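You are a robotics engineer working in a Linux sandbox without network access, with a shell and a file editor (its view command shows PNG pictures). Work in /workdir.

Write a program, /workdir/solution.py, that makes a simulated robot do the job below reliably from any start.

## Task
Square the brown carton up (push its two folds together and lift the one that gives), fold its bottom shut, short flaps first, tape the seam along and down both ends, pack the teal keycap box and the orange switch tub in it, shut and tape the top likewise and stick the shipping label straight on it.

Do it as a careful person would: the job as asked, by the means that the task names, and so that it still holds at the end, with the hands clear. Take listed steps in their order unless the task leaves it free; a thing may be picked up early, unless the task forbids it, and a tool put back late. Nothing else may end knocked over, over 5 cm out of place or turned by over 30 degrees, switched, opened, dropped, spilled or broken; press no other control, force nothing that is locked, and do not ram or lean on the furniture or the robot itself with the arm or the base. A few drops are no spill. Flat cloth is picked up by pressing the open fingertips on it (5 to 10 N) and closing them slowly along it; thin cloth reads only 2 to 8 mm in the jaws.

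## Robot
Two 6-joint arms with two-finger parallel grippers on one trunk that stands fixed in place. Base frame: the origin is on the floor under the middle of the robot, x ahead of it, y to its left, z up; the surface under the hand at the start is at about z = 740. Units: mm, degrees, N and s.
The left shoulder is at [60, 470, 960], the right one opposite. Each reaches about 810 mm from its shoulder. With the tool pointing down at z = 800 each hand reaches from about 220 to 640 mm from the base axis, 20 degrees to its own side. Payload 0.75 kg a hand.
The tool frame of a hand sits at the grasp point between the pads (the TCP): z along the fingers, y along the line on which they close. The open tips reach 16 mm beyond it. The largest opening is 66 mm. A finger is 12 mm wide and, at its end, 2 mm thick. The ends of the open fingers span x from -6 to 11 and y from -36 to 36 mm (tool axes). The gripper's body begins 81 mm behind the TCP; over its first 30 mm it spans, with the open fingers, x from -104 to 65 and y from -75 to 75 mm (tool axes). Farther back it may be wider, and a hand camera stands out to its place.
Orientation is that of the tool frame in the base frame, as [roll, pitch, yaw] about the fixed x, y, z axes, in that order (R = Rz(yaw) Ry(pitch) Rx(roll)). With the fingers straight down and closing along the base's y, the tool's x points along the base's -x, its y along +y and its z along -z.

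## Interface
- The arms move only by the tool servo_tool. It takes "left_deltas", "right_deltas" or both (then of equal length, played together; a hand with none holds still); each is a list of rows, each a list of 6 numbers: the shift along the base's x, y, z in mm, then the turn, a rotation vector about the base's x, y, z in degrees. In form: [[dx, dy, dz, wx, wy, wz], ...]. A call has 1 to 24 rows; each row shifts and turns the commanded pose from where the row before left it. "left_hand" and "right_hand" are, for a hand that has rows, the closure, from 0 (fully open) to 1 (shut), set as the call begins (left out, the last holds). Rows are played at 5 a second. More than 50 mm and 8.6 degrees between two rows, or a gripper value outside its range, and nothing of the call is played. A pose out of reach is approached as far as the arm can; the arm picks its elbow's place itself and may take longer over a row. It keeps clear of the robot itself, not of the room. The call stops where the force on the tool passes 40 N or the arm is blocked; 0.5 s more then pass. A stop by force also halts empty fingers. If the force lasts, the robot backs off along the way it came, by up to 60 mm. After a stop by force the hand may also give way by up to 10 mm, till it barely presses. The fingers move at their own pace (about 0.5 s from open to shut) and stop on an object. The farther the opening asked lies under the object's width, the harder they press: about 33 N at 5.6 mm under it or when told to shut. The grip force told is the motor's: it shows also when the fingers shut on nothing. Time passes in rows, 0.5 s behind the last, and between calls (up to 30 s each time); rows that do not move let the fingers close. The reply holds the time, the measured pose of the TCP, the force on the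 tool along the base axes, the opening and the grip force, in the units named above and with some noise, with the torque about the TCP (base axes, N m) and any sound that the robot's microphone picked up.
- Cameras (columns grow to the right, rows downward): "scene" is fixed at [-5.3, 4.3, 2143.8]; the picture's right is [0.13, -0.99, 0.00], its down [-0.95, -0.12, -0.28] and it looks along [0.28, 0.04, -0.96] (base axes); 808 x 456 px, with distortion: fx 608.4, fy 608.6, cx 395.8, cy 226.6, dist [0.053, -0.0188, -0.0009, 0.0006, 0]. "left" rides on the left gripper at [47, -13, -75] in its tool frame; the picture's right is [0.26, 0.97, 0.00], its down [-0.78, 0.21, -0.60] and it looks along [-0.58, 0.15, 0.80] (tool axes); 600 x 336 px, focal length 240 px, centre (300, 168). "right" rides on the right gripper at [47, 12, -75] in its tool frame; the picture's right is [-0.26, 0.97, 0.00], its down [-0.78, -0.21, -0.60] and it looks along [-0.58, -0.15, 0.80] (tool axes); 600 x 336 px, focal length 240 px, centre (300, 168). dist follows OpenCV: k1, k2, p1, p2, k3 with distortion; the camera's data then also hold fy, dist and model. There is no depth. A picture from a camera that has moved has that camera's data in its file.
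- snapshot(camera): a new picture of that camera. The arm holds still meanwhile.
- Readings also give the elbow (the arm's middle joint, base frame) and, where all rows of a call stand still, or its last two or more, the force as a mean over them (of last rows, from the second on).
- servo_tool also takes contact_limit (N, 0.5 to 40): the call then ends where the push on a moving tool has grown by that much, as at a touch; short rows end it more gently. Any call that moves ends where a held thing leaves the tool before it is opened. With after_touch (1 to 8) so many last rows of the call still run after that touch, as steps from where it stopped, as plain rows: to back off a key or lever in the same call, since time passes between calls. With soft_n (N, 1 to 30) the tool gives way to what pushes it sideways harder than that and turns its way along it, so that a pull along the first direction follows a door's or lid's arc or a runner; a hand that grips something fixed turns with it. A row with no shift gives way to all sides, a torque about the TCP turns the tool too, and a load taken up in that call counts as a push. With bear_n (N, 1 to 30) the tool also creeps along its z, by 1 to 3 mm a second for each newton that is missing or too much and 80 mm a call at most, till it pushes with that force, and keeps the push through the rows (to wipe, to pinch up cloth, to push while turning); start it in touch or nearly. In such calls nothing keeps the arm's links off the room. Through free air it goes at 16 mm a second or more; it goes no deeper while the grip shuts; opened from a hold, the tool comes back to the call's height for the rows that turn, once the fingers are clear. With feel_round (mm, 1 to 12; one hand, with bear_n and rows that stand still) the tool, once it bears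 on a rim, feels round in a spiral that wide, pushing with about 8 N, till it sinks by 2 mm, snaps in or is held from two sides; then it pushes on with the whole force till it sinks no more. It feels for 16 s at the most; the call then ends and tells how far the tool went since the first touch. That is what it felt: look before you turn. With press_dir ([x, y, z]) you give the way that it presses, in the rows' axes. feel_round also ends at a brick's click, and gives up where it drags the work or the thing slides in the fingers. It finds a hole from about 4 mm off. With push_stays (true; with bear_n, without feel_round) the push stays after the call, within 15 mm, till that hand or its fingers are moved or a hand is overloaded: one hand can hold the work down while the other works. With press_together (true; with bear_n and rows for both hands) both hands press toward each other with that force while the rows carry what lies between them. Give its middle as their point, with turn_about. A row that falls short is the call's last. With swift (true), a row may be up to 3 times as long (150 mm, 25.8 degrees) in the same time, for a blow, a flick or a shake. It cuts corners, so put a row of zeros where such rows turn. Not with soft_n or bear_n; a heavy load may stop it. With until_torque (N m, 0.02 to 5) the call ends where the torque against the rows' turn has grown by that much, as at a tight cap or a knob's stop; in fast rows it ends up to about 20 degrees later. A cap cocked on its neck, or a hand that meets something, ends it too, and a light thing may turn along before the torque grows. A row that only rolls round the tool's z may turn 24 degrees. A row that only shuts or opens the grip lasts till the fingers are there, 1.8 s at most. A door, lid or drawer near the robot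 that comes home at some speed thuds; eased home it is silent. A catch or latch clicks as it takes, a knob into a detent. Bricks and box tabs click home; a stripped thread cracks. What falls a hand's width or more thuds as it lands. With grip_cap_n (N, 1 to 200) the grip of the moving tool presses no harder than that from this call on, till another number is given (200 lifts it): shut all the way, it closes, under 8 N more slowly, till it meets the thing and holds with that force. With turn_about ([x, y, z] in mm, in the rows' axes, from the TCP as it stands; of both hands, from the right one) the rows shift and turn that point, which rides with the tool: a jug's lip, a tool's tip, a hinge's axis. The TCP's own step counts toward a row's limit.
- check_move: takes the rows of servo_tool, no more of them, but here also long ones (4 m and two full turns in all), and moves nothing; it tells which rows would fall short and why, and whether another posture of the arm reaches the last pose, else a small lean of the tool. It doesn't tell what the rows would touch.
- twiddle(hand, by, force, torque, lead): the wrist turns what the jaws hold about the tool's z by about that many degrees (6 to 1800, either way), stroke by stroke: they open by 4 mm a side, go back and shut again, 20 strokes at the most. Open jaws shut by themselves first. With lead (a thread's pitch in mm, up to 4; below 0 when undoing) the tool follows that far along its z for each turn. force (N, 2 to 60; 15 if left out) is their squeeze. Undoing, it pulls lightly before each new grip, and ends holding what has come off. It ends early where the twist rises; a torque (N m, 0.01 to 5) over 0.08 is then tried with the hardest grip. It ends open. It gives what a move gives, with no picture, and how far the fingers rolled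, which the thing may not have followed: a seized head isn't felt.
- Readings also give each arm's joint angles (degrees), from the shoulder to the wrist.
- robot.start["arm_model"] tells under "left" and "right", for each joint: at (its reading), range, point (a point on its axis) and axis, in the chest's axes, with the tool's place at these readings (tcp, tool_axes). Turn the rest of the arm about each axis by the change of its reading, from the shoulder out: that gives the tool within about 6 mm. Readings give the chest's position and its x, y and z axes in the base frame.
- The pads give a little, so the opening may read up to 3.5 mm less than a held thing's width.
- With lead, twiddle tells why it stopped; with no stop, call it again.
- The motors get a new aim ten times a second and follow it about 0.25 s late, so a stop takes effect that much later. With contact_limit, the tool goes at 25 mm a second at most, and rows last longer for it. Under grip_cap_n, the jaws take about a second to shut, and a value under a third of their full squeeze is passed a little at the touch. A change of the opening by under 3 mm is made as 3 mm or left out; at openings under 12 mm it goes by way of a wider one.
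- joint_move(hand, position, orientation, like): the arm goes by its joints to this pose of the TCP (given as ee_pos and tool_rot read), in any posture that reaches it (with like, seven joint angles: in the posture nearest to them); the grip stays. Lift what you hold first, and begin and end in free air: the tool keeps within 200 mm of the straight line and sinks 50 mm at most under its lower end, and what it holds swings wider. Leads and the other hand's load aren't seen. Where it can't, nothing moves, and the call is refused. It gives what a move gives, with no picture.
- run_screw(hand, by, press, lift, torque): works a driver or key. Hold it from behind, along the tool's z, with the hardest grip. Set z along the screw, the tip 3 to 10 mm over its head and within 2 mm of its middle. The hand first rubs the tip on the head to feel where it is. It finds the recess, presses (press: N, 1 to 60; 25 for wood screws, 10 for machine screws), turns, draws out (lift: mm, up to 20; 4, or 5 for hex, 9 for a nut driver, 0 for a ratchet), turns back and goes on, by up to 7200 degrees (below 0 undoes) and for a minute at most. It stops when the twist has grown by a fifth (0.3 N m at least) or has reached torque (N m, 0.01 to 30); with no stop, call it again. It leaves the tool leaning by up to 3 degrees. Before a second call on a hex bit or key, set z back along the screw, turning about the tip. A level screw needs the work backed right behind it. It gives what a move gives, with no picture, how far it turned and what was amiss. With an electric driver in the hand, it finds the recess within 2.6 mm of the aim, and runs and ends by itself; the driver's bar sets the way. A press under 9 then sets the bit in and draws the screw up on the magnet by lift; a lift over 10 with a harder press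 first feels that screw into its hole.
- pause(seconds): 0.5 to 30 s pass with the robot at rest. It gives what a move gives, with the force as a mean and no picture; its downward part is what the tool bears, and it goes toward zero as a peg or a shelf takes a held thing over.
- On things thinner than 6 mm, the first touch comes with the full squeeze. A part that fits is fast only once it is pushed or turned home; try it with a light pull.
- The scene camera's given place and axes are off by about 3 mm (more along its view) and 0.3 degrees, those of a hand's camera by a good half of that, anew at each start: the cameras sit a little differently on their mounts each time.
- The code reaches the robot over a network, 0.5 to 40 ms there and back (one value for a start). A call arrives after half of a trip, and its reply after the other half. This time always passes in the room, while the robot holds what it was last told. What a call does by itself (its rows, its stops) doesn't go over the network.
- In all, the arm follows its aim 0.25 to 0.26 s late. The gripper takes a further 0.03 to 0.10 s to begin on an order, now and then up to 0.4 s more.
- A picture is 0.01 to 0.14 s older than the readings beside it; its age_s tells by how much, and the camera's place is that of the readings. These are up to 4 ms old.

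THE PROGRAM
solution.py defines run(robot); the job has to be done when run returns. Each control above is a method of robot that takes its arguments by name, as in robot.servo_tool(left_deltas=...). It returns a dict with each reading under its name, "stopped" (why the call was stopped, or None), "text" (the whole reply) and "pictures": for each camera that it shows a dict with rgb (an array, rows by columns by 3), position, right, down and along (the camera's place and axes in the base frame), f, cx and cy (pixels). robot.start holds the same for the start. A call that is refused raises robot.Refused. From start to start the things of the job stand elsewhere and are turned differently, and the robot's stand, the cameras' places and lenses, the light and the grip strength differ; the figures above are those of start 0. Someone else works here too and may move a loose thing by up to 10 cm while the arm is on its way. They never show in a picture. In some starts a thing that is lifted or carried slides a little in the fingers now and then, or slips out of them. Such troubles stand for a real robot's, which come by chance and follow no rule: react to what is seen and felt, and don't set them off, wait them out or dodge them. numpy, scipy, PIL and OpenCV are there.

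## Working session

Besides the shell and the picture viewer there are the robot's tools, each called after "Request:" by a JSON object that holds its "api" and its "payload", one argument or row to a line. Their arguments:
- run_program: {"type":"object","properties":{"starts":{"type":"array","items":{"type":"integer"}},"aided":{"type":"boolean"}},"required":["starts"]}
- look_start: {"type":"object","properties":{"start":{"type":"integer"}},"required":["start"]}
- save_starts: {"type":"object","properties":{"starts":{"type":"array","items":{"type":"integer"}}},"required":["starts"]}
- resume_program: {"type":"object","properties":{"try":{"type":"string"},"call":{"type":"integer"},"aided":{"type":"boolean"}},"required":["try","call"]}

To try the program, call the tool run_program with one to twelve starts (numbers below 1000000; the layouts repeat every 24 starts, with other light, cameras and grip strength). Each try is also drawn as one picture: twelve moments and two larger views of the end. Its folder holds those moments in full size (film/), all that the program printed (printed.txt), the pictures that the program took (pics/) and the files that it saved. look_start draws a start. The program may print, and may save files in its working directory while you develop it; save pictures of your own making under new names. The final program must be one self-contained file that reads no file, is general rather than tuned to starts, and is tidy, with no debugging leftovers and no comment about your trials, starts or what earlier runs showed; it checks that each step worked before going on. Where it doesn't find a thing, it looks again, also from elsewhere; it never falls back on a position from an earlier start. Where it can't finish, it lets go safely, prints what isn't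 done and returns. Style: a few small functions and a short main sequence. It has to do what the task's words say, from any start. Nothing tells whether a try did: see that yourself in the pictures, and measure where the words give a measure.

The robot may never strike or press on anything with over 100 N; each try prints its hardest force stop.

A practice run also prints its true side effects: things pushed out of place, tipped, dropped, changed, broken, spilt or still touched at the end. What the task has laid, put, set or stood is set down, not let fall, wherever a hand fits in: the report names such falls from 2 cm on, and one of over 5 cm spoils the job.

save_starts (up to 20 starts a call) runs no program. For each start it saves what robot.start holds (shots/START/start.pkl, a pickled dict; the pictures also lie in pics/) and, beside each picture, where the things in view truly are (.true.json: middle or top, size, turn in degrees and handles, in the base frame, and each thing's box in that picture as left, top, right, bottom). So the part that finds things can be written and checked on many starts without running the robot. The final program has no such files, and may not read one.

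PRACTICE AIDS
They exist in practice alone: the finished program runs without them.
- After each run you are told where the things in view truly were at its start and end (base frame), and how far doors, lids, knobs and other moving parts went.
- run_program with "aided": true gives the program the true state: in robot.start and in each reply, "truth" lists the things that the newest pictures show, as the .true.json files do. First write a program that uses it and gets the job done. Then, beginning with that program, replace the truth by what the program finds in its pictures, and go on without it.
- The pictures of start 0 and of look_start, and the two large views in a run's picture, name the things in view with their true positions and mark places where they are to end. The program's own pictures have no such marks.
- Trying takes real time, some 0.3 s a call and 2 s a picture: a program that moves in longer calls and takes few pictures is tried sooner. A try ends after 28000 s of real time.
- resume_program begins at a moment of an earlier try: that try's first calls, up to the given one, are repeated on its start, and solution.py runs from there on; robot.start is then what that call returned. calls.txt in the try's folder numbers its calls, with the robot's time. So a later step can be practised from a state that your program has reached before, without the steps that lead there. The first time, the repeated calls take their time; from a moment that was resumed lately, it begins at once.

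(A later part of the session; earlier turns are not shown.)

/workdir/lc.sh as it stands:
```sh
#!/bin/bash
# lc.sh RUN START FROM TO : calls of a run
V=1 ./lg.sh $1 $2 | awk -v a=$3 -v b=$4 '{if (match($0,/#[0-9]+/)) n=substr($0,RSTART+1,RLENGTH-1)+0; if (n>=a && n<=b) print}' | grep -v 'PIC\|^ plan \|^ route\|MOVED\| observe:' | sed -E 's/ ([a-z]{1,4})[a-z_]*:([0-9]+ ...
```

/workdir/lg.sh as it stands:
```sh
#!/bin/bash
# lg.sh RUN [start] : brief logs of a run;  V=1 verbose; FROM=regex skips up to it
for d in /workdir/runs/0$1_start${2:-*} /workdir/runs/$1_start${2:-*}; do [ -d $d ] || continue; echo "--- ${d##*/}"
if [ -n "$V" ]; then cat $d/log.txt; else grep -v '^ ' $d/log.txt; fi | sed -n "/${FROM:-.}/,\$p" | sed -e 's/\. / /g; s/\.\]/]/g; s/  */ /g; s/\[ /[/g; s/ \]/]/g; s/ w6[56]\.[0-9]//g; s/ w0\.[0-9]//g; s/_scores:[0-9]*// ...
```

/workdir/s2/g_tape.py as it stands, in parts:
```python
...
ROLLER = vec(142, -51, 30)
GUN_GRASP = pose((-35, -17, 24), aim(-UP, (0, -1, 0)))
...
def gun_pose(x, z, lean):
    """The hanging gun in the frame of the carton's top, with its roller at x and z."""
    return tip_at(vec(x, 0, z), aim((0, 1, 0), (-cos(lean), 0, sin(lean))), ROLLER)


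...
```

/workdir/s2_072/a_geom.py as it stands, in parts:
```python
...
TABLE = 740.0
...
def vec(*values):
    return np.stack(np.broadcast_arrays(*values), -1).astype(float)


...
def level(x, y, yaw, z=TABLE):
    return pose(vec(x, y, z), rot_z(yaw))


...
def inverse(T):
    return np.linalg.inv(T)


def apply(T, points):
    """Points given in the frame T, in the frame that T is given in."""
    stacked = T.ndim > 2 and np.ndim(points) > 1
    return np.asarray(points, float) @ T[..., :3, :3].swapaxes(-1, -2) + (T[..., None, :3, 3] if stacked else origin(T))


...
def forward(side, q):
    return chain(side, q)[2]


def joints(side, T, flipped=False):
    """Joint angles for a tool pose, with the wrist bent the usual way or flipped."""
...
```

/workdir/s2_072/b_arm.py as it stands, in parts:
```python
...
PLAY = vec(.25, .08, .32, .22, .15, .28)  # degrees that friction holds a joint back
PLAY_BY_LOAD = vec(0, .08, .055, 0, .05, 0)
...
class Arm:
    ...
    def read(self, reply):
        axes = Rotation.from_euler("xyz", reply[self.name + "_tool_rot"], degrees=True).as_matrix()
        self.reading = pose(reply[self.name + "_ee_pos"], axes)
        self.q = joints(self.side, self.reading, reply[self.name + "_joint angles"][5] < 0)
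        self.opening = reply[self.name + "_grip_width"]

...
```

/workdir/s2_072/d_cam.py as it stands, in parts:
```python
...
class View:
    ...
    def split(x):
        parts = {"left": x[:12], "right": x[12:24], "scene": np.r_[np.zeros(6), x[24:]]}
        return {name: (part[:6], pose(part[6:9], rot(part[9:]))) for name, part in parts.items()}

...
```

View /workdir/runs/076_start0/film.png

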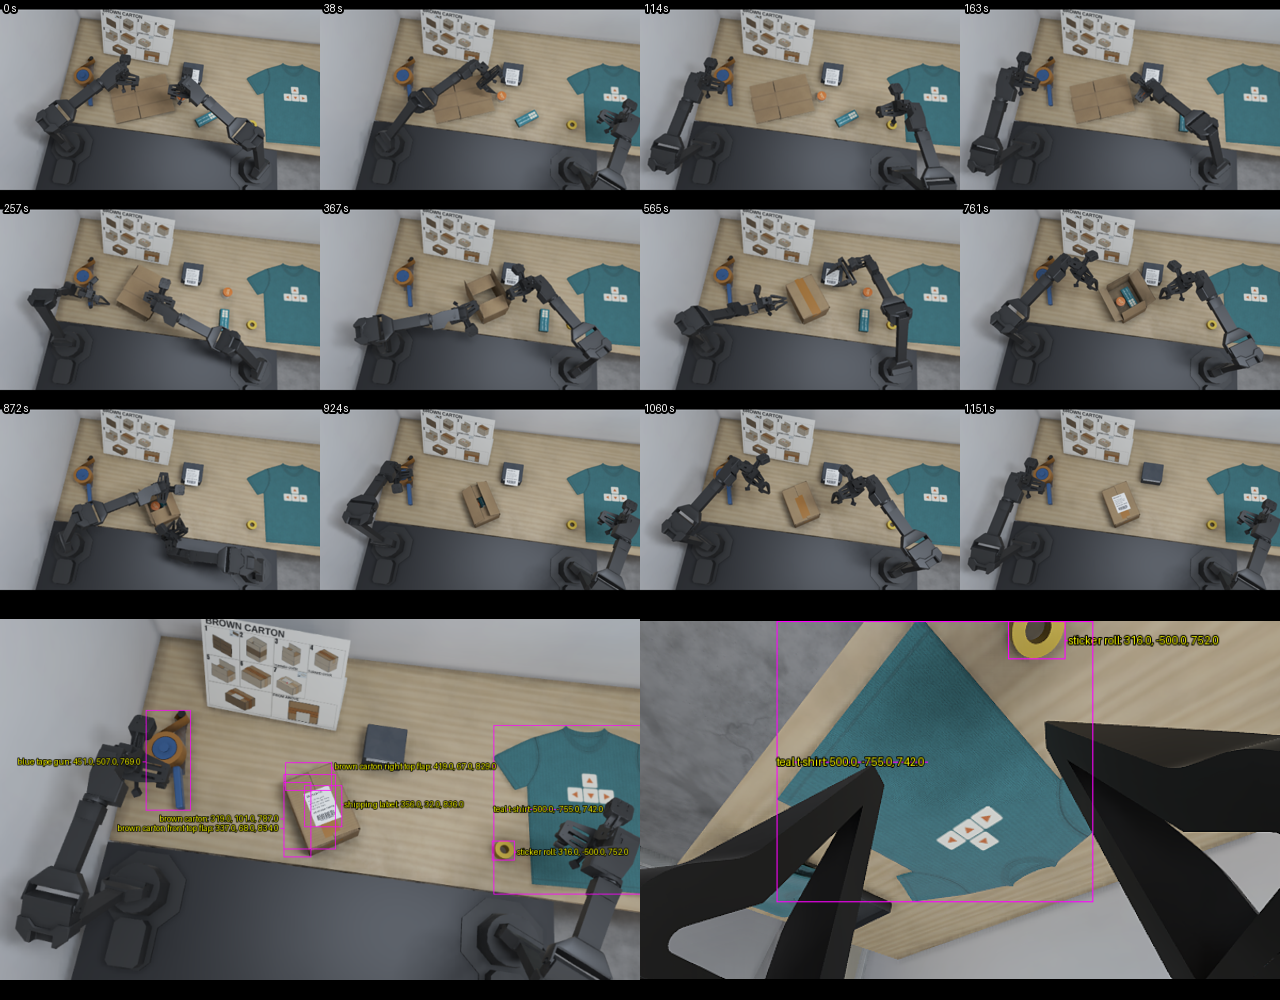

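```bash
cd /workdir; ./lc.sh 76 0 445 476; echo; W=190 ./lc.sh 76 0 505 528; echo; W=170 ./lc.sh 76 0 583 615
```

```text
 #446 push1494 l[501 82 953] e[-1 0 0] F[-10 7 -1] bbf=90 btf=-40 bw=92 fbf=90 ftf=-39 lbf=89 lw=87
 #447 push1494 r[252 -74 953] e[0 0 -1] F[0 1 4] bbf=90 btf=-40 bw=92 fbf=90 ftf=-39 lbf=89 lw=87
 #448 push1495 l[502 81 903] e[2 0 0] F[1 0 2] r[254 -72 903] e[0 0 -2] F[0 1 2] bbf=90 btf=-40 bw=92 fbf=90 ftf=-39 lbf=89 lw=87
 #449 push1496 l[475 64 898] e[6 4 -2] F[12 -6 -1] r[284 -51 901] e[-1 0 -2] F[-5 -8 1] bbf=90 btf=-40 bw=92 fbf=90 ftf=-39 lbf=89 ltf=9 lw=87
 #450 push1496 l[463 58 878] e[16 13 -2] F[13 -1 2] r[308 -33 883] e[-2 1 -1] F[-7 -7 2] bbf=90 btf=-40 bw=92 fbf=90 ftf=-39 lbf=89 ltf=45 lw=87
TROUBLE fold_flaps a flap is stuck #450 [('tuck_short_flaps', 1571), ('push_flaps', 1496)]
 #451 with1035 l[472 99 932] e[1 2 -2] F[9 -5 -2] bbf=90 btf=-40 bw=92 fbf=90 ftf=-39 lbf=89 ltf=46 lw=87
 #452 with1035 r[290 -44 945] e[0 0 -4] F[0 0 -3] bbf=90 btf=-40 bw=92 fbf=90 ftf=-39 lbf=89 ltf=22 lw=87
carton #458 P0 q0.28 [391 8 35 -3 10 -41 22 -39] true [389 9 36 -2 9 -40 23 -41]
 #459 push1494 l[511 78 954] e[1 0 -2] F[-11 7 -2] bbf=90 btf=-40 bw=92 fbf=90 ftf=-39 ltf=22 rbf=89 rtf=8 rw=87
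 #460 push1494 r[284 -44 957] e[0 1 -2] F[0 1 2] bbf=90 btf=-40 bw=92 fbf=90 ftf=-39 lbf=89 ltf=22 lw=87 rbf=89 rtf=8 rw=87
 #461 push1495 l[511 79 906] e[2 3 1] F[1 -1 2] r[285 -45 906] e[-1 -1 -1] F[0 1 2] bbf=90 btf=-40 bw=92 fbf=90 ftf=-39 lbf=89 ltf=22 lw=87 rbf=89 rtf
 #462 push1496 l[486 61 897] e[5 4 0] F[13 -6 0] r[310 -27 892] e[0 -1 -1] F[-5 -8 0] bbf=90 btf=-40 bw=92 fbf=90 ftf=-39 lbf=89 ltf=31 lw=87 rbf=89 r
 #463 push1496 l[476 55 880] e[14 12 3] F[8 1 2] r[323 -18 872] e[0 -1 -1] F[-6 -8 2] bbf=90 btf=-40 bw=92 fbf=90 ftf=-39 lbf=89 ltf=59 lw=87 rbf=89 r
 #464 push1496 l[459 43 857] e[6 5 3] F[1 2 6] r[330 -14 852] e[1 -1 0] F[-4 -6 4] bbf=90 btf=-40 bw=92 fbf=90 ftf=-39 lbf=89 ltf=80 lw=87 rbf=89 rtf=
 #465 push1496 l[459 39 842] e[4 1 12] F[-2 1 14] r[331 -15 830] e[4 -1 0] F[2 3 4] bbf=90 btf=-40 bw=92 fbf=90 ftf=-39 lbf=89 ltf=104 lw=87 rbf=89 rt
 #466 push1496 l[465 38 826] e[-1 -8 17] F[-7 0 13] r[321 -22 812] e[5 0 1] F[4 2 5] bbf=90 btf=-40 bw=92 fbf=90 ftf=-39 lbf=89 ltf=130 lw=87 rbf=89 r
 #467 push1497 bbf=90 btf=-40 bw=92 fbf=90 ftf=-39 lbf=89 ltf=130 lw=87 rbf=89 rtf=120 rw=87
 #468 push1497 l[463 44 932] e[1 1 -1] F[0 0 -4] r[318 -20 932] e[-1 -1 -4] F[0 0 -4] bbf=90 btf=-40 bw=92 fbf=90 ftf=-39 lbf=89 ltf=69 lw=87 rbf=89 r
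carton #474 P3 q0.34 [390 0 31 -3 92 -40 72 -39] true [390 1 32 -2 92 -40 70 -41]
site taping [356 35] 31 [5, 8, 20, 17, 1, 20] score -2 here -1000
 #475 swiv1610 l[333 136 913] e[2 3 -2] F[1 0 2] w40.0 bbf=90 btf=-40 bw=92 fbf=90 ftf=-39 lbf=89 ltf=69 lw=87 rbf=89 rtf=91 rw=87
 #476 swiv1611 l[335 86 864] e[3 1 0] F[-3 3 2] w40.0 bbf=90 btf=-40 bw=92 fbf=90 ftf=-39 lbf=89 ltf=69 lw=87 rbf=89 rtf=91 rw=87

 #505 lead1529 r[338 -65 947] e[1 -1 0] F[0 1 -2] w56.0 bbf=90 bw=92 fbf=90 ftf=-13 lbf=89 ltf=69 lw=87 rbf=89 rtf=66 rw=87
 #506 lead1529 r[337 -64 947] e[0 0 1] F[-2 -6 0] w56.0 bbf=90 bw=92 fbf=90 ftf=-13 lbf=89 ltf=69 lw=87 rbf=89 rtf=66 rw=87
 #507 lead1530 l[411 69 858] e[4 2 0] F[1 -1 2] r[337 -63 871] e[0 0 -1] F[0 1 2] w56.0 bbf=90 bw=92 fbf=90 ftf=-13 lbf=89 ltf=69 lw=87 rbf=89 rtf=74 rw=87
 #508 lead1530 l[409 68 843] e[3 2 0] F[1 1 3] r[338 -65 858] e[-1 3 1] F[0 2 3] w56.0 bbf=90 bw=92 fbf=90 ftf=-13 lbf=89 ltf=75 lw=87 rbf=89 rtf=93 rw=87
 #509 lead1532 r[336 -60 856] e[0 1 1] F[-1 -6 2] w56.0 bbf=90 bw=92 fbf=90 ftf=-13 lbf=89 ltf=87 lw=87 rbf=89 rtf=94 rw=87
 #510 lead1533 r[335 -60 856] e[0 2 0] F[-1 -3 2] w2.3 bbf=90 btf=19 bw=92 fbf=90 ftf=-13 lbf=89 ltf=77 lw=87 rbf=89 rtf=95 rw=87
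 #511 lead1536 r[333 -56 855] e[1 -1 5] F[-1 -5 2] w3.2 bbf=90 btf=24 bw=92 fbf=90 ftf=-13 lbf=89 ltf=77 lw=87 rbf=89 rtf=96 rw=87
 #512 lead1536 r[330 -53 850] e[-2 2 0] F[-1 -6 3] w2.6 bbf=89 btf=39 bw=92 fbf=90 ftf=-13 lbf=89 ltf=82 lw=87 rbf=89 rtf=96 rw=87
 #513 lead1537 l[405 68 948] e[0 2 0] F[0 0 -3] bbf=89 btf=40 bw=92 fbf=90 ftf=-13 lbf=89 ltf=83 lw=87 rbf=89 rtf=96 rw=87
plan star1546 l -9
 #514 star1547 l[415 16 953] e[3 15 -5] F[8 -10 0] bbf=89 btf=40 bw=92 fbf=89 ftf=-13 lbf=89 ltf=83 lw=87 rbf=89 rtf=94 rw=87
 #515 star1547 l[413 2 956] e[2 2 -1] F[5 -9 0] bbf=89 btf=40 bw=92 fbf=89 ftf=-13 lbf=89 ltf=83 lw=87 rbf=89 rtf=93 rw=87
 #516 star1548 l[408 11 897] e[3 -2 3] F[7 -10 0] bbf=89 btf=41 bw=92 fbf=89 ftf=-13 lbf=89 ltf=83 lw=87 rbf=89 rtf=92 rw=87
 #517 star1549 r[336 -61 855] e[0 -1 -2] F[0 6 -4] w38.3 bbf=89 btf=37 bw=92 fbf=89 ftf=-13 lbf=89 ltf=92 lw=87 rbf=89 rtf=92 rw=87
 #518 star1550 r[247 -58 900] e[0 -1 -3] F[0 5 -3] w38.3 bbf=89 btf=37 bw=92 fbf=89 ftf=-13 lbf=89 ltf=89 lw=87 rbf=89 rtf=90 rw=87
 #519 star1551 l[405 16 896] e[3 -1 6] F[5 -8 2] bbf=89 btf=41 bw=92 fbf=89 ftf=-13 lbf=89 ltf=83 lw=87 rbf=89 rtf=90 rw=87
 #520 star1551 l[402 22 885] e[2 -1 5] F[5 -8 4] bbf=89 btf=52 bw=92 fbf=89 ftf=-13 lbf=89 ltf=85 lw=87 rbf=89 rtf=89 rw=87
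 #521 star1551 l[399 26 875] e[2 -2 5] F[3 -5 4] bbf=89 btf=63 bw=92 fbf=89 ftf=-13 lbf=89 ltf=86 lw=87 rbf=89 rtf=89 rw=87
 #522 star1551 l[397 28 862] e[2 -2 4] F[1 -3 7] bbf=89 btf=76 bw=92 fbf=89 ftf=-13 lbf=89 ltf=88 lw=87 rbf=89 rtf=89 rw=87
 #523 star1551 l[397 29 850] e[2 -2 4] F[0 0 9] bbf=89 btf=90 bw=92 fbf=89 ftf=-13 lbf=89 ltf=89 lw=87 rbf=89 rtf=89 rw=87
 #524 star1552 bbf=89 btf=90 bw=92 fbf=89 ftf=-13 lbf=89 ltf=89 lw=87 rbf=89 rtf=89 rw=87
 #525 star1552 l[410 9 953] e[2 2 -2] F[0 0 -4] bbf=89 btf=45 bw=92 fbf=89 ftf=-13 lbf=89 ltf=84 lw=87 rbf=89 rtf=88 rw=87

 #583 hold1761 r[388 54 907] e[-1 2 -2] F[8 12 0] slip[-1 0 -1] btf=52 bw=92 ftf=47 ltf=88 lw=87 rbf=89 rtf=88 rw=87
 #584 hold1762 r[385 55 871] e[-5 3 -2] F[2 2 6] slip[-1 0 -1] btf=65 bw=92 ftf=64 ltf=89 lw=87 rbf=89 rtf=89 rw=87
 #585 hold1763 r[385 53 848] e[-5 1 -5] F[2 4 15] w55.4 slip[-1 1 -1] btf=90 bw=92 ftf=89 ltf=90 lw=87 rbf=89 rtf=90 rw=87
seam [0 -0.8 -1] 0.3 height -5
 #587 run1794 l[193 -69 1029] e[1 0 -3] F[-1 0 0] w21.8 slip[0 0 -1] btf=90 bw=92 ftf=89 ltf=90 lw=87 rbf=89 rtf=90 rw=87
 roller (-140, 20, -6) [-139 1 17] -6
 #588 run1794 l[202 -63 966] e[1 1 -4] F[0 -2 0] w21.8 slip[-1 0 -1] btf=90 bw=92 ftf=89 ltf=90 lw=87 rbf=89 rtf=90 rw=87
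 roller (-130, -42, -6) [-128 2 -46] -6
 #589 run1797 l[203 -65 969] e[1 0 -1] F[0 0 -9] w21.8 slip[0 1 -1] btf=90 bw=92 ftf=89 ltf=90 lw=87 rbf=89 rtf=90 rw=87
 #590 run1797 l[201 -63 970] e[0 1 0] F[1 -7 -10] w21.8 slip[0 0 -1] btf=90 bw=92 ftf=89 ltf=90 lw=87 rbf=89 rtf=90 rw=87
 #591 run1800 l[210 -58 969] e[-2 0 -1] F[-2 -10 -8] w22.0 slip[0 0 -1] ['heard: rip'] btf=90 bw=92 ftf=89 ltf=90 lw=87 rbf=89 rtf=90 rw=87
 roller (-118, -42, -6) [-116 2 -41] -7
 #592 run1805 l[205 -65 994] e[3 -1 6] F[-1 0 -11] w22.0 slip[0 0 -1] btf=90 bw=92 ftf=89 ltf=90 lw=87 rbf=89 rtf=90 rw=87
 roller (-117, -20, -10) [-111 -4 -12] -11
 #593 run1805 l[197 -70 1009] e[7 1 8] F[-1 0 -10] w22.0 slip[1 -1 -1] btf=90 bw=92 ftf=89 ltf=90 lw=87 rbf=89 rtf=90 rw=87
 roller (-117, 0, -15) [-105 -4 11] -17
 #594 run1806 l[187 -74 1009] e[6 2 5] F[1 0 -9] w21.8 slip[1 -1 -1] btf=90 bw=92 ftf=89 ltf=90 lw=87 rbf=89 rtf=90 rw=87
 roller (-113, 11, -20) [-103 -1 18] -21
 #595 run1806 l[186 -74 1009] e[1 -1 4] F[0 -8 -8] w21.8 slip[1 -1 -1] btf=90 bw=92 ftf=89 ltf=90 lw=87 rbf=89 rtf=90 rw=87
 roller (-103, 15, -22) [-101 -1 19] -22
 #596 run1806 l[201 -64 1001] e[0 1 -1] F[0 -8 -5] w21.8 slip[0 -1 -1] btf=90 bw=92 ftf=89 ltf=90 lw=87 rbf=89 rtf=90 rw=87
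 roller (-85, 12, -22) [-87 2 10] -21
 #597 run1807 r[384 55 913] e[-5 3 0] F[0 1 -4] w56.0 slip[1 -1 -1] ['heard: snap, rip'] btf=89 bw=92 ftf=89 ltf=89 lw=87 rbf=89 rtf=89 rw=87
 #598 run1808 r[473 -95 911] e[0 0 -2] F[8 8 -1] w56.0 slip[0 -1 -1] btf=89 bw=92 ftf=89 ltf=89 lw=87 rbf=89 rtf=89 rw=87
 #599 run1809 l[256 -34 1011] e[-1 -1 -2] F[0 -6 -1] w21.8 slip[0 -1 -1] ['heard: rip'] btf=89 bw=92 ftf=89 ltf=89 lw=87 rbf=89 rtf=89 rw=87
 roller (-40, 12, -15) [-43 1 9] -14
 #600 run1809 l[347 18 1025] e[-1 1 -3] F[-1 0 -4] w21.8 slip[0 -1 -2] ['heard: rip, rip'] btf=89 bw=92 ftf=89 ltf=89 lw=87 rbf=89 rtf=89 rw=87
 roller (20, 12, 0) [19 4 9] 0
 #601 run1809 l[401 49 1025] e[0 3 -3] F[-5 3 0] w21.8 slip[0 -1 -1] btf=89 bw=92 ftf=89 ltf=89 lw=87 rbf=89 rtf=89 rw=87
 roller (80, 12, 0) [80 5 9] 0
 #602 pres1777 r[337 -37 889] e[0 -3 -3] F[1 1 2] slip[0 -1 -1] btf=89 bw=92 ftf=89 ltf=89 lw=87 rbf=89 rtf=89 rw=87
 #603 pres1779 r[337 -36 861] e[0 -2 -3] F[0 0 2] slip[0 -1 -1] btf=89 bw=92 ftf=89 ltf=89 lw=87 rbf=89 rtf=89 rw=87
 #604 pres1780 r[334 -37 848] e[-2 -3 -4] F[0 -1 7] slip[0 -1 -1] btf=89 bw=92 ftf=89 ltf=89 lw=87 rbf=89 rtf=89 rw=87
 #605 run1811 l[460 81 1028] e[0 1 -4] F[-6 4 0] w21.8 slip[1 -1 -1] btf=89 bw=92 ftf=89 ltf=89 lw=87 rbf=89 rtf=89 rw=87
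 roller (100, 12, 15) [104 4 8] 14
 #606 run1811 l[530 119 1017] e[0 1 0] F[-9 2 -2] w21.8 slip[0 -1 -1] ['heard: snap'] btf=89 bw=92 ftf=89 ltf=89 lw=87 rbf=89 rtf=89 rw=87
 roller (118, 13, 35) [125 2 10] 33
 #607 run1811 l[585 148 973] e[-1 -2 3] F[-8 2 -1] w21.8 slip[0 -1 -1] btf=89 bw=92 ftf=89 ltf=89 lw=87 rbf=89 rtf=89 rw=87
 roller (130, 0, 55) [129 -1 2] 55
 #608 run1811 l[594 152 918] e[-1 -3 2] F[-8 1 0] w21.8 slip[1 -1 -1] btf=89 bw=92 ftf=89 ltf=89 lw=87 rbf=89 rtf=89 rw=87
 roller (130, -42, 60) [128 -2 -41] 60
 #609 run1811 l[588 151 916] e[1 1 1] F[12 0 -11] w22.0 slip[0 -1 -1] btf=89 bw=92 ftf=89 ltf=89 lw=87 rbf=89 rtf=89 rw=87
 roller (120, -42, 60) [120 -1 -40] 60
 #610 run1811 l[585 150 916] e[2 2 4] F[11 0 -8] w22.0 slip[1 -1 -1] btf=89 bw=92 ftf=89 ltf=89 lw=87 rbf=89 rtf=89 rw=87
 roller (119, -50, 58) [120 -1 -44] 59
 #611 run1813 l[551 131 948] e[3 3 3] F[11 -1 -9] w22.0 slip[1 -1 -1] btf=89 bw=92 ftf=89 ltf=89 lw=87 rbf=89 rtf=89 rw=87
 roller (119, -50, 42) [120 -1 -45] 43
 #612 run1813 l[537 123 957] e[4 4 4] F[12 0 -8] w22.0 slip[1 -2 -2] btf=89 bw=92 ftf=89 ltf=89 lw=87 rbf=89 rtf=89 rw=87
 roller (119, -50, 36) [122 -1 -45] 37
 #613 run1813 l[522 116 965] e[4 5 5] F[11 0 -7] w22.3 slip[2 -2 -1] btf=89 bw=92 ftf=89 ltf=89 lw=87 rbf=89 rtf=89 rw=87
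 roller (119, -50, 30) [123 -0 -44] 31
cut: 
 #614 run1815 l[556 133 956] e[-2 -1 1] F[-7 2 -1] w22.3 slip[0 -2 -1] btf=89 bw=92 ftf=89 ltf=89 lw=87 rbf=89 rtf=89 rw=87
 roller (150, -50, 35) [149 -0 -49] 35
 #615 run1815 l[498 100 1112] e[0 -1 2] F[1 0 -7] w22.0 slip[3 -3 -1] btf=89 bw=92 ftf=89 ltf=89 lw=87 rbf=89 rtf=89 rw=87
 roller (160, 90, 10) [161 -1 92] 9
```

```bash
cd /workdir; cat sh.py; for d in runs/069_start1 runs/07[0-6]_start*; do echo -n "$d: "; grep -A1 "heard" $d/log.txt | grep -o "heard: [a-z, ]*\|roller ([^)]*)" | tr '\n' ' ' | sed 's/heard: //g; s/roller //g' | cut -c1-400; echo; done; python3 sh.py 76_0 25,26,27
```

```text
# sh.py RUN_START indices [cols scale] : montage of a run's pictures; env M=1 draws the carton known at the next picture; Z zooms the scene
import os
from off import *
a=sys.argv[1:]; n,s=a[0].split('_'); d='runs/%03d_start%s'%(int(n),s); P=pickle.load(open(d+'/dump.pkl','rb'))['pics']
idx=eval('list(range(len(P)))[%s]'%a[1]) if ':' in a[1] else eval('[%s]'%a[1])
cols=int(a[2]) if len(a)>2 else 3; sc=float(a[3]) if len(a)>3 else .9; o=[]; rig=fake_rig()
for i,v in zip(idx,views_of(d,rig,idx)):
    dashes=None
    if os.environ.get('M'):
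        nxt=next((p['carton'] for p in P[i+1:] if p['carton'] and p['call']>P[i]['call']+3),P[-1]['carton']); top,p=nxt
        dashes=Carton(level(*p[:3]),top).model(p[None])[0][0]
    im=draw(v,dashes,mask=False)
    if v.name=='scene':
        c=v.project(vec(400,60,860)); k=v.focal[0]/norm(origin(v.pose)-[400,60,860])*float(os.environ.get('Z',1.5))
        im=cv2.warpAffine(im,np.array([[k,0,c[0]-300*k],[0,k,c[1]-168*k]]),(600,336),flags=cv2.INTER_CUBIC|cv2.WARP_INVERSE_MAP)
    o.append(im)
cv2.imwrite('v/a.png',mont(o,cols,sc,['%d %s #%d'%(i%len(P),P[i]['cam'],P[i]['call']) for i in idx]))
runs/069_start1: rip (-118, -42, -6) rip (-117, 0, -15) rip (-85, 12, -22) rip, rip (-40, 12, -15) rip, rip (20, 12, 0) rip (80, 12, 0) rip, rip (100, 12, 15) rip (130, -42, 60) rip (119, -50, 58) snap (119, -50, 36) rip (-118, -42, -6) rip (-117, -20, -10) rip (-117, 0, -15) rip rip (-40, 12, -15) rip, rip (20, 12, 0) rip (80, 12, 0) snap, rip (120, -42, 60) snap (119, -50, 36) 

runs/070_start1: 
runs/071_start0: 
runs/071_start2: rip (-118, -42, -6) rip (-117, 0, -15) rip, rip (-40, 12, -15) rip, rip (20, 12, 0) rip, rip (80, 12, 0) rip (100, 12, 15) rip, snap (119, -50, 42) 

runs/071_start3: rip (-118, -42, -6) rip (-117, 0, -15) rip (-40, 12, -15) rip snap 

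runs/071_start4: 
runs/071_start5: rip (-118, -42, -6) rip (-85, 12, -22) rip (-40, 12, -15) rip snap rip (-118, -42, -6) rip (-85, 12, -22) rip, rip (-40, 12, -15) rip snap rip (-118, -42, -6) rip (-85, 12, -22) rip (-40, 12, -15) rip snap 

runs/071_start6: thud 

runs/072_start0: 
runs/072_start2: 
runs/072_start3: 
runs/072_start4: thud, thud 

runs/072_start5: 
runs/072_start6: thud 

runs/073_start0: 
runs/074_start5: 
runs/075_start0: rip (-118, -42, -6) rip (-85, 12, -22) rip, rip (-40, 12, -15) rip, rip (20, 12, 0) rip, rip (80, 12, 0) rip (100, 12, 15) snap (119, -50, 36) 

runs/075_start2: rip (-118, -42, -6) rip (-85, 12, -22) rip, rip (-40, 12, -15) rip, rip (20, 12, 0) rip, rip (80, 12, 0) rip (100, 12, 15) rip (120, -42, 60) snap (119, -50, 42) 

runs/075_start3: rip (-118, -42, -6) rip (-117, -20, -10) rip (-85, 12, -22) rip rip (-40, 12, -15) rip, rip (20, 12, 0) rip (80, 12, 0) rip (100, 12, 15) rip (120, -42, 60) rip (119, -50, 42) snap (119, -50, 36) 

runs/075_start4: 
runs/075_start5: 
runs/075_start6: 
runs/076_start0: rip (-118, -42, -6) snap, rip rip (-40, 12, -15) rip, rip (20, 12, 0) snap (118, 13, 35) 
grep: runs/070_start1/log.txt: No such file or directory
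grep: runs/074_start5/log.txt: No such file or directory
```

View /workdir/v/a.png

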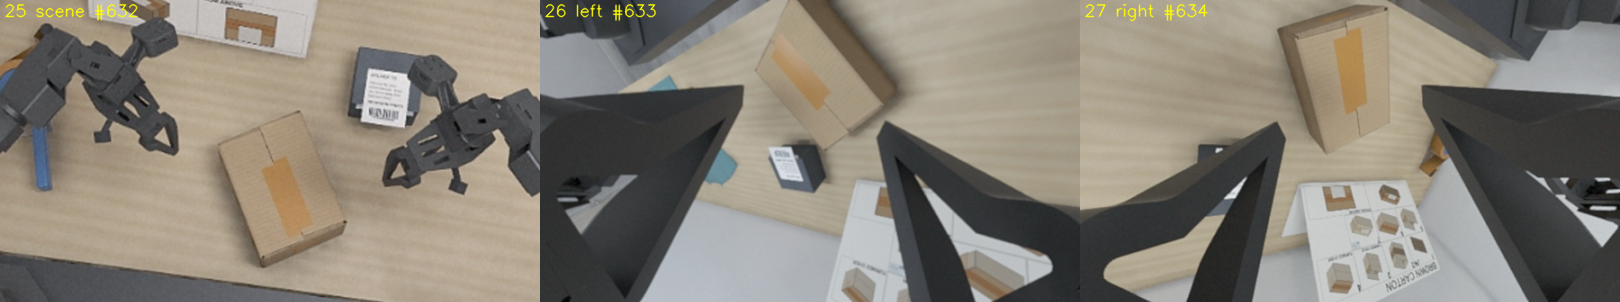

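```bash
cd /workdir; for d in runs/069_start1 runs/075_start[023] runs/076_start0; do echo "$d: "; grep "^ roller\|heard\|^gun \|^seam" $d/log.txt | sed -E "s/^ #.*heard: ([a-z, ]*).*/<\1>/; s/ roller \(([^)]*)\)/(\1)/; s/\. / /g; s/\.\]/]/g; s/  +/ /g; s/\[ /[/g; s/, /,/g" | tr '\n' ' ' | sed 's/gun q/\ngun q/g'; echo; done; ls runs/076_start0/pics | head -50 | tr '\n' ' '; ls v pics src ex | head -80 | tr '\n' ' '
```

```text
runs/069_start1: 
(-140,20,-6) [-141 2 22] -6 (-130,-42,-6) [-130 1 -41] -6 <rip> (-118,-42,-6) [-118 -0 -43] -7 (-117,-20,-10) [-114 -4 -14] -11 <rip> (-117,0,-15) [-102 -7 12] -17 (-113,11,-20) [-101 -4 19] -21 (-103,15,-22) [-99 -6 20] -22 <rip> (-85,12,-22) [-91 -2 11] -21 <rip,rip> (-40,12,-15) [-39 -2 11] -14 <rip,rip> (20,12,0) [22 3 11] 0 <rip> (80,12,0) [81 1 11] 1 <rip,rip> (100,12,15) [104 3 11] 14 (118,13,35) [127 6 8] 34 (130,0,55) [131 4 -0] 55 <rip> (130,-42,60) [137 -3 -20] 62 (120,-42,60) [132 1 -20] 62 <rip> (119,-50,58) [126 3 -39] 59 (119,-50,42) [126 4 -47] 43 <snap> (119,-50,36) [127 5 -46] 37 (119,-50,30) [128 5 -46] 31 (150,-50,35) [151 4 -50] 35 (160,90,10) [162 4 89] 10 (-140,20,-6) [-139 0 21] -6 (-130,-42,-6) [-130 0 -40] -6 <rip> (-118,-42,-6) [-117 1 -44] -7 <rip> (-117,-20,-10) [-115 0 -17] -11 <rip> (-117,0,-15) [-105 -2 8] -17 (-113,11,-20) [-103 0 15] -21 (-103,15,-22) [-100 -1 16] -22 (-85,12,-22) [-86 3 9] -21 <rip> <rip> (-40,12,-15) [-42 3 8] -14 <rip,rip> (20,12,0) [20 5 8] 0 <rip> (80,12,0) [80 5 8] 1 (100,12,15) [103 3 8] 14 (118,13,35) [124 3 8] 34 (130,0,55) [130 -2 1] 55 (130,-42,60) [130 -1 -41] 60 <snap,rip> (120,-42,60) [121 0 -42] 61 (119,-50,58) [121 -1 -44] 59 (119,-50,42) [120 -0 -48] 43 <snap> (119,-50,36) [121 1 -47] 37 (119,-50,30) [123 1 -47] 31 (150,-50,35) [151 0 -50] 35 (160,90,10) [160 2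 86] 10 
runs/075_start0: 

gun q0.42 [-2.3 4 -5.9 0.1 -4.3 -0.3] true [3.5 -0.1 -1 ] roller err [2.5 -3.2 2.4] seam [0 0.3 0.2] 0.31 height -3 (-140,20,-6) [-141 1 14] -6 (-130,-42,-6) [-129 1 -46] -6 <rip> (-118,-42,-6) [-117 3 -44] -7 (-117,-20,-10) [-112 0 -13] -11 (-117,0,-15) [-106 -2 10] -17 (-113,11,-20) [-101 -1 16] -22 (-103,15,-22) [-99 1 14] -22 <rip> (-85,12,-22) [-85 1 11] -21 <rip,rip> (-40,12,-15) [-41 -0 10] -14 <rip,rip> (20,12,0) [19 1 10] 0 <rip,rip> (80,12,0) [79 4 10] 1 <rip> (100,12,15) [104 3 9] 14 (118,13,35) [123 2 8] 34 (130,0,55) [127 0 3] 55 (130,-42,60) [128 -0 -38] 60 (120,-42,60) [117 -0 -39] 61 (119,-50,58) [117 -2 -44] 59 (119,-50,42) [116 -1 -47] 43 <snap> (119,-50,36) [118 -2 -46] 37 (119,-50,30) [118 -2 -45] 31 (150,-50,35) [148 -1 -49] 35 (160,90,10) [158 -1 91] 10 
runs/075_start2: 

gun q0.43 [3 5.3 -6.1 0.6 -0.1 -0.8] true [-0.2 2.5 -4.2] roller err [0.1 -2.8 1.3] seam [0 -1.6 -0 ] 0.36 height 1 (-140,20,-6) [-140 2 16] -6 (-130,-42,-6) [-131 2 -46] -6 <rip> (-118,-42,-6) [-117 -0 -45] -7 (-117,-20,-10) [-113 -3 -13] -11 (-117,0,-15) [-107 -4 12] -17 (-113,11,-20) [-103 -2 21] -21 (-103,15,-22) [-101 -3 23] -22 <rip> (-85,12,-22) [-92 -1 13] -21 <rip,rip> (-40,12,-15) [-43 -1 13] -14 <rip,rip> (20,12,0) [20 2 13] 1 <rip,rip> (80,12,0) [79 -1 13] 1 <rip> (100,12,15) [103 2 13] 15 (118,13,35) [123 5 8] 34 (130,0,55) [128 2 -1] 55 (130,-42,60) [128 2 -42] 60 <rip> (120,-42,60) [120 3 -40] 61 (119,-50,58) [120 2 -44] 59 <snap> (119,-50,42) [118 2 -47] 43 (119,-50,36) [120 3 -46] 37 (119,-50,30) [120 2 -46] 31 (150,-50,35) [150 2 -49] 35 (160,90,10) [158 1 91] 10 
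runs/075_start3: 

gun q0.43 [-0.7 1.7 -5 -0.1 -0.6 0.4] true [0.3 -1.5 -1 ] roller err [-1 -3 3.1] seam [0 0.5 -1.2] 0.36 height 0 (-140,20,-6) [-141 1 14] -6 (-130,-42,-6) [-132 2 -46] -6 <rip> (-118,-42,-6) [-116 -2 -41] -7 <rip> (-117,-20,-10) [-111 -5 -14] -11 (-117,0,-15) [-105 -5 12] -17 (-113,11,-20) [-97 -4 22] -21 (-103,15,-22) [-95 -4 24] -22 <rip> (-85,12,-22) [-88 -2 14] -21 <rip> <rip> (-40,12,-15) [-41 -1 12] -14 <rip,rip> (20,12,0) [23 4 12] 0 <rip> (80,12,0) [82 2 12] 0 <rip> (100,12,15) [106 2 11] 14 (118,13,35) [130 6 9] 33 (130,0,55) [132 1 -1] 54 (130,-42,60) [133 -0 -41] 59 <rip> (120,-42,60) [122 1 -40] 61 (119,-50,58) [122 1 -45] 59 <rip> (119,-50,42) [119 1 -46] 43 <snap> (119,-50,36) [121 2 -46] 37 (119,-50,30) [122 1 -47] 31 (150,-50,35) [153 1 -49] 35 (160,90,10) [163 2 92] 10 
runs/076_start0: 

gun q0.42 [-2 1.6 -6.3 1 -0.7 0.6] true [-0.9 0.4 -0.8] roller err [2.3 -3.3 1.1] seam [0 -0.8 -1 ] 0.3 height -5 (-140,20,-6) [-139 1 17] -6 (-130,-42,-6) [-128 2 -46] -6 <rip> (-118,-42,-6) [-116 2 -41] -7 (-117,-20,-10) [-111 -4 -12] -11 (-117,0,-15) [-105 -4 11] -17 (-113,11,-20) [-103 -1 18] -21 (-103,15,-22) [-101 -1 19] -22 (-85,12,-22) [-87 2 10] -21 <snap,rip> <rip> (-40,12,-15) [-43 1 9] -14 <rip,rip> (20,12,0) [19 4 9] 0 (80,12,0) [80 5 9] 0 (100,12,15) [104 4 8] 14 <snap> (118,13,35) [125 2 10] 33 (130,0,55) [129 -1 2] 55 (130,-42,60) [128 -2 -41] 60 (120,-42,60) [120 -1 -40] 60 (119,-50,58) [120 -1 -44] 59 (119,-50,42) [120 -1 -45] 43 (119,-50,36) [122 -1 -45] 37 (119,-50,30) [123 -0 -44] 31 (150,-50,35) [149 -0 -49] 35 (160,90,10) [161 -1 92] 9 
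504_scene.json 504_scene.png 505_left.json 505_left.png 506_right.json 506_right.png 520_scene.json 520_scene.png 521_left.json 521_left.png 522_right.json 522_right.png 532_scene.json 532_scene.png 533_left.json 533_left.png 534_right.json 534_right.png 548_scene.json 548_scene.png 549_left.json 549_left.png 550_right.json 550_right.png 578_scene.json 578_scene.png 579_left.json 579_left.png 580_right.json 580_right.png 600_scene.json 600_scene.png 601_left.json 601_left.png 602_right.json 602_right.png 607_scene.json 607_scene.png 608_left.json 608_left.png 622_scene.json 622_scene.png 623_right.json 623_right.png 626_scene.json 626_scene.png 627_right.json 627_right.png 635_right.json 635_right.png ex: c0.py e1.py e10.py e11.py e12.py e13.py e14.py e15.py e16.py e17.py e18.py e19.py e2.py e20.py e21.py e22.py e23.py e24.py e3.py e4.py e5.py e6.py e7.py e8.py e9.py fric.py g1.py g2.py gunlook.py h1.py lib.py lib2.py lib3.py lib4.py sq1.py  pics:  src: a_geom.py b_arm.py c_cam.py d_plan.py dev.py  v: a.png b.png 
```

```bash
cd /workdir; python3 - <<'EOF'
import cv2, numpy as np
d='runs/076_start0/'
a=cv2.imread(d+'pics/600_scene.png'); print(a.shape)
f=[cv2.imread(d+'film/'+n) for n in ('06_565s.png','10_1060s.png','11_1151s.png')]; print(f[0].shape)
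def crop(im,cx,cy,w,h,k): return cv2.resize(im[cy-h//2:cy+h//2,cx-w//2:cx+w//2],None,fx=k,fy=k,interpolation=cv2.INTER_CUBIC)
s=f[0].shape[1]/320
ims=[crop(im,int(163*s),int(93*s),int(70*s),int(70*s),450/int(70*s)) for im in f]
ims=[cv2.resize(i,(450,450)) for i in ims]
cv2.imwrite('v/a.png',np.hstack(ims))
EOF
sed -n '590,612p' runs/076_start0/calls.txt | cut -c1-200; tail -5 runs/076_start0/calls.txt | cut -c1-200
```

```text
(456, 808, 3)
(400, 640, 3)
590 975.3 s servo_tool
591 976.2 s servo_tool
592 977.5 s servo_tool
593 978.9 s servo_tool
594 979.8 s servo_tool
595 980.5 s servo_tool
596 981.9 s servo_tool
597 983.4 s servo_tool
598 985.3 s servo_tool
599 987.2 s servo_tool
600 990.0 s servo_tool
601 991.7 s servo_tool
602 994.4 s servo_tool
603 995.4 s servo_tool
604 996.5 s servo_tool
605 999.4 s servo_tool
606 1002.8 s servo_tool
607 1006.1 s servo_tool
608 1008.6 s servo_tool
609 1009.6 s servo_tool
610 1010.5 s servo_tool
611 1012.8 s servo_tool
612 1014.1 s servo_tool
684 1144.3 s servo_tool
685 1145.3 s pause
686 1149.1 s servo_tool
687 1149.8 s servo_tool
688 1150.8 s pause
```

View /workdir/v/a.png

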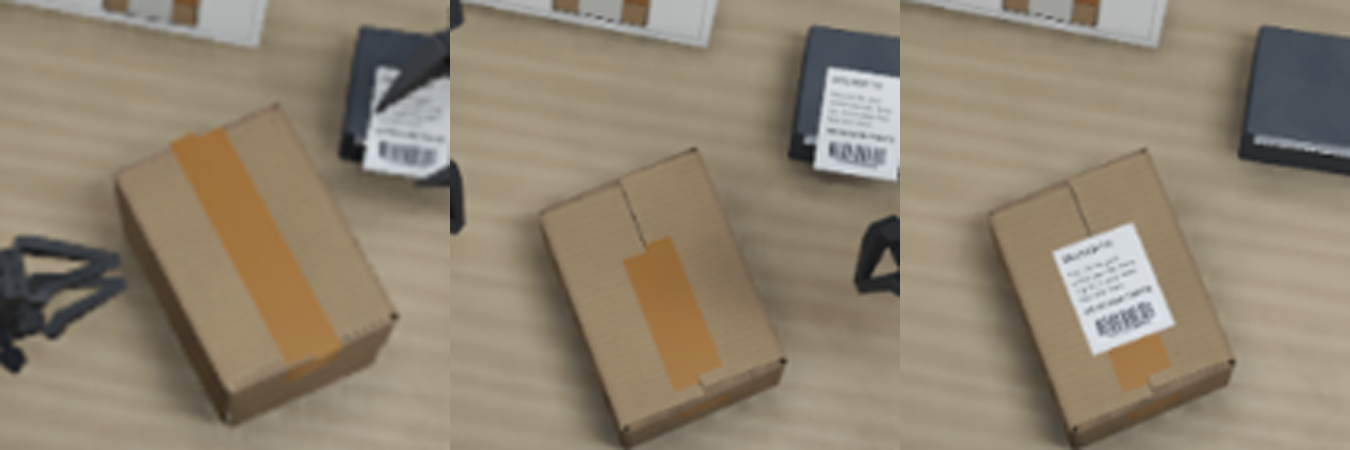

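```bash
cd /workdir; cat > t10.py <<'EOF'
import sys,pickle
sys.argv=['x']; exec(open('dry.py').read().split("class Fake")[0])
SAG=vec(.8, .16, .165, .6, .3, 3.2); PLAY = vec(.25, .08, .32, .22, .15, .28); PLAY_BY_LOAD = vec(0, .08, .055, 0, .05, 0)
np.set_printoptions(precision=2)
for top in (98,170):
  frame=level(357,36,29,TABLE+top)
  for st in [(-118,-42,-6),(-117,0,-15),(-85,12,-22),(-40,12,-15),(20,12,0),(80,12,0),(100,12,15),(118,13,35),(120,-42,60)]:
    q=joints(1,frame@gun_pose(*st)@GUN_GRASP,True); r=apply(inverse(GUN_GRASP),ROLLER)
    J=np.array([(apply(inverse(frame)@forward(1,q+d/2),r)-apply(inverse(frame)@forward(1,q-d/2),r)) for d in np.eye(6)]).T  # mm/deg
    C=J@np.diag(SAG)@J.T/1000/np.radians(1); K=np.linalg.inv(C)
    print(top,st,np.int32(q),'Cxx %.2f Cyy %.2f Czz %.2f Cxz %.2f'%(C[0,0],C[1,1],C[2,2],C[0,2]),'Jz',J[2],'play z %.1f x %.1f'%(np.abs(J[2])@(PLAY+PLAY_BY_LOAD*vec(0,7,4,0,1,0)),np.abs(J[0])@(PLAY+PLAY_BY_LOAD*vec(0,7,4,0,1,0))))
EOF
python3 t10.py; W=130 ./lc.sh 75 0 295 318 | grep -v roller
```

```text
98 (-118, -42, -6) [ 81  23 120  24 -56 -20] Cxx 5.61 Cyy 0.76 Czz 1.46 Cxz 0.29 Jz [ 0.   -8.99 -5.94 -1.19 -3.28 -0.91] play z 10.1 x 5.5
98 (-117, 0, -15) [ 84  19 117  31 -51 -35] Cxx 5.42 Cyy 0.64 Czz 1.69 Cxz 0.50 Jz [ 0.   -8.83 -6.07 -1.77 -3.17 -1.37] play z 10.3 x 5.5
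98 (-85, 12, -22) [ 83  19 118  28 -51 -40] Cxx 5.21 Cyy 0.59 Czz 1.87 Cxz 0.63 Jz [ 0.   -8.7  -6.01 -1.91 -3.2  -1.71] play z 10.4 x 5.2
98 (-40, 12, -15) [ 72  15 122  15 -48 -25] Cxx 5.34 Cyy 0.62 Czz 1.73 Cxz 0.60 Jz [ 0.   -8.91 -6.55 -1.37 -3.32 -1.37] play z 10.6 x 4.3
98 (20, 12, 0) [ 54  12 123  -8 -45   5] Cxx 5.59 Cyy 0.71 Czz 1.51 Cxz 0.38 Jz [ 0.   -9.21 -7.1  -0.16 -3.36 -0.59] play z 10.6 x 3.8
98 (80, 12, 0) [ 44  13 120 -22 -46  15] Cxx 5.63 Cyy 0.83 Czz 1.54 Cxz 0.46 Jz [ 0.   -9.41 -7.15  0.26 -3.25 -0.59] play z 10.8 x 4.7
98 (100, 12, 15) [ 34  16 114 -36 -48  41] Cxx 5.76 Cyy 0.85 Czz 1.47 Cxz 0.06 Jz [ 0.   -9.35 -6.84  1.26 -3.03  0.23] play z 10.6 x 5.6
98 (118, 13, 35) [ 24  24 105 -48 -51  70] Cxx 5.55 Cyy 0.85 Czz 1.72 Cxz -0.44 Jz [ 0.   -9.1  -5.98  2.32 -2.77  1.29] play z 10.5 x 6.3
98 (120, -42, 60) [ 18  43  94 -51 -60  91] Cxx 4.93 Cyy 0.88 Czz 2.31 Cxz -0.52 Jz [ 0.   -8.71 -4.36  2.7  -2.89  2.38] play z 9.8 x 7.0
170 (-118, -42, -6) [ 81  13 118  29 -45 -27] Cxx 5.57 Cyy 0.61 Czz 1.58 Cxz 0.38 Jz [ 0.   -8.99 -6.79 -1.52 -3.15 -0.91] play z 10.6 x 5.0
170 (-117, 0, -15) [ 84  10 114  37 -41 -45] Cxx 5.40 Cyy 0.49 Czz 1.81 Cxz 0.63 Jz [ 0.   -8.83 -6.83 -2.16 -2.92 -1.37] play z 10.8 x 5.0
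170 (-85, 12, -22) [ 83   9 115  35 -40 -50] Cxx 5.19 Cyy 0.43 Czz 2.00 Cxz 0.76 Jz [ 0.   -8.7  -6.78 -2.34 -2.98 -1.71] play z 10.8 x 4.7
170 (-40, 12, -15) [ 72   5 118  20 -35 -31] Cxx 5.33 Cyy 0.45 Czz 1.86 Cxz 0.70 Jz [ 0.   -8.91 -7.36 -1.69 -3.24 -1.37] play z 11.1 x 4.1
170 (20, 12, 0) [ 54   3 118 -11 -32   9] Cxx 5.61 Cyy 0.56 Czz 1.62 Cxz 0.36 Jz [ 0.   -9.21 -7.89 -0.2  -3.33 -0.59] play z 11.0 x 3.8
170 (80, 12, 0) [ 44   5 115 -29 -34  24] Cxx 5.66 Cyy 0.70 Czz 1.63 Cxz 0.39 Jz [ 0.   -9.41 -7.9   0.32 -3.07 -0.59] play z 11.1 x 4.6
170 (100, 12, 15) [ 34   8 110 -45 -38  53] Cxx 5.79 Cyy 0.71 Czz 1.54 Cxz -0.06 Jz [ 0.   -9.35 -7.51  1.48 -2.65  0.23] play z 11.0 x 5.3
170 (118, 13, 35) [ 24  16 101 -57 -44  82] Cxx 5.55 Cyy 0.74 Czz 1.81 Cxz -0.59 Jz [ 0.   -9.1  -6.58  2.67 -2.28  1.29] play z 10.8 x 5.6
170 (120, -42, 60) [ 18  33  95 -55 -55  99] Cxx 4.85 Cyy 0.79 Czz 2.42 Cxz -0.63 Jz [ 0.   -8.71 -4.92  3.13 -2.6   2.38] play z 10.1 x 6.2
 #295 run1724 l[239 -101 1039] e[-2 0 -3] F[-3 -12 -7] w22.0 slip[4 -1 -1] ['heard: rip'] bbf=90 bw=92 fbf=89 lbf=90 rbf=90 
 #296 run1729 l[233 -106 1065] e[1 2 5] F[-1 -1 -10] w22.3 slip[4 -1 -1] bbf=90 bw=92 fbf=89 lbf=90 rbf=90 rw=87
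 #297 run1729 l[226 -113 1081] e[6 3 8] F[0 0 -8] w22.3 slip[4 -1 -1] bbf=90 bw=92 fbf=89 lbf=90 rbf=90 rw=87
 #298 run1730 l[219 -119 1078] e[7 3 2] F[0 9 -4] w21.8 slip[4 -2 -1] bbf=90 bw=92 fbf=89 lbf=90 rbf=90 rw=87
 #299 run1730 l[219 -118 1075] e[3 1 -1] F[0 -7 -5] w21.8 slip[4 -2 -1] bbf=90 bw=92 fbf=89 lbf=90 rbf=90 rw=87
 #300 run1730 l[231 -108 1074] e[1 1 0] F[0 -9 -1] w21.8 slip[4 -2 -1] ['heard: rip'] bbf=90 bw=92 fbf=90 lbf=90 rbf=90 rw=8
 #301 run1731 r[406 25 985] e[-5 3 0] F[0 0 -3] w56.0 slip[4 -2 -1] bbf=90 bw=92 fbf=90 lbf=90 rbf=90 rw=87
 #302 run1732 r[506 -118 984] e[0 1 -1] F[10 6 0] w56.0 slip[4 -2 -1] bbf=90 bw=92 fbf=90 lbf=90 rbf=90 rw=87
 #303 run1733 l[286 -73 1085] e[2 1 0] F[1 -7 1] w21.8 slip[4 -3 -1] ['heard: rip, rip'] bbf=90 bw=92 fbf=90 lbf=90 rbf=90 r
 #304 run1733 l[371 -14 1099] e[0 1 -2] F[1 -5 1] w21.8 slip[4 -3 -1] ['heard: rip, rip'] bbf=90 bw=92 fbf=90 lbf=90 rbf=90 
 #305 run1733 l[421 20 1099] e[0 3 -2] F[-6 4 1] w21.8 slip[4 -2 -1] ['heard: rip, rip'] bbf=90 bw=92 fbf=90 lbf=90 rbf=90 r
 #306 pres1701 r[363 -69 963] e[-2 -2 -1] F[1 1 2] slip[5 -2 -1] bbf=90 bw=92 fbf=90 lbf=90 rbf=90 rw=87
 #307 pres1703 r[363 -68 933] e[-2 -1 -3] F[0 0 2] slip[5 -2 -1] bbf=90 bw=92 fbf=90 lbf=90 rbf=90 rw=87
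 #308 pres1704 r[362 -68 922] e[-3 -1 -2] F[0 -2 9] slip[5 -2 -1] bbf=90 bw=92 fbf=90 lbf=90 rbf=90 rw=87
 #309 run1735 l[478 57 1102] e[0 2 -3] F[-8 4 -1] w21.8 slip[4 -2 -1] ['heard: rip'] bbf=90 bw=92 fbf=90 lbf=90 rbf=90 rw=87
 #310 run1735 l[545 101 1088] e[0 2 -3] F[-9 3 -3] w21.8 slip[4 -2 -1] bbf=90 bw=92 fbf=90 lbf=90 rbf=90 rw=87
 #311 run1735 l[597 134 1046] e[-1 -2 2] F[-10 3 -3] w21.8 slip[4 -2 -1] bbf=90 bw=92 fbf=90 lbf=90 rbf=90 rw=87
 #312 run1735 l[607 141 994] e[-1 -1 4] F[-6 1 -1] w21.8 slip[4 -2 0] bbf=90 bw=92 fbf=90 lbf=90 rbf=90 rw=87
 #313 run1735 l[599 135 991] e[0 -1 1] F[13 -1 -8] w22.0 slip[4 -2 -1] bbf=90 bw=92 fbf=90 lbf=90 rbf=90 rw=87
 #314 run1735 l[596 133 990] e[1 0 3] F[12 0 -7] w22.0 slip[3 -2 -1] bbf=90 bw=92 fbf=90 lbf=90 rbf=90 rw=87
 #315 run1737 l[562 111 1020] e[1 0 1] F[12 -2 -7] w22.0 slip[3 -2 -1] bbf=90 bw=92 fbf=90 lbf=90 rbf=90 rw=87
 #316 run1737 l[549 103 1030] e[2 2 3] F[13 -1 -7] w22.0 slip[2 -2 -1] ['heard: snap'] bbf=90 bw=92 fbf=90 lbf=90 rbf=90 rw=
 #317 run1737 l[536 94 1038] e[3 2 4] F[12 -2 -5] w22.3 slip[3 -2 -2] bbf=90 bw=92 fbf=90 lbf=90 rbf=90 rw=87
cut: snap
 #318 run1739 l[570 115 1030] e[-1 -1 1] F[-9 2 -2] w22.3 slip[3 -2 -1] bbf=90 bw=92 fbf=90 lbf=90 rbf=90 rw=87
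```

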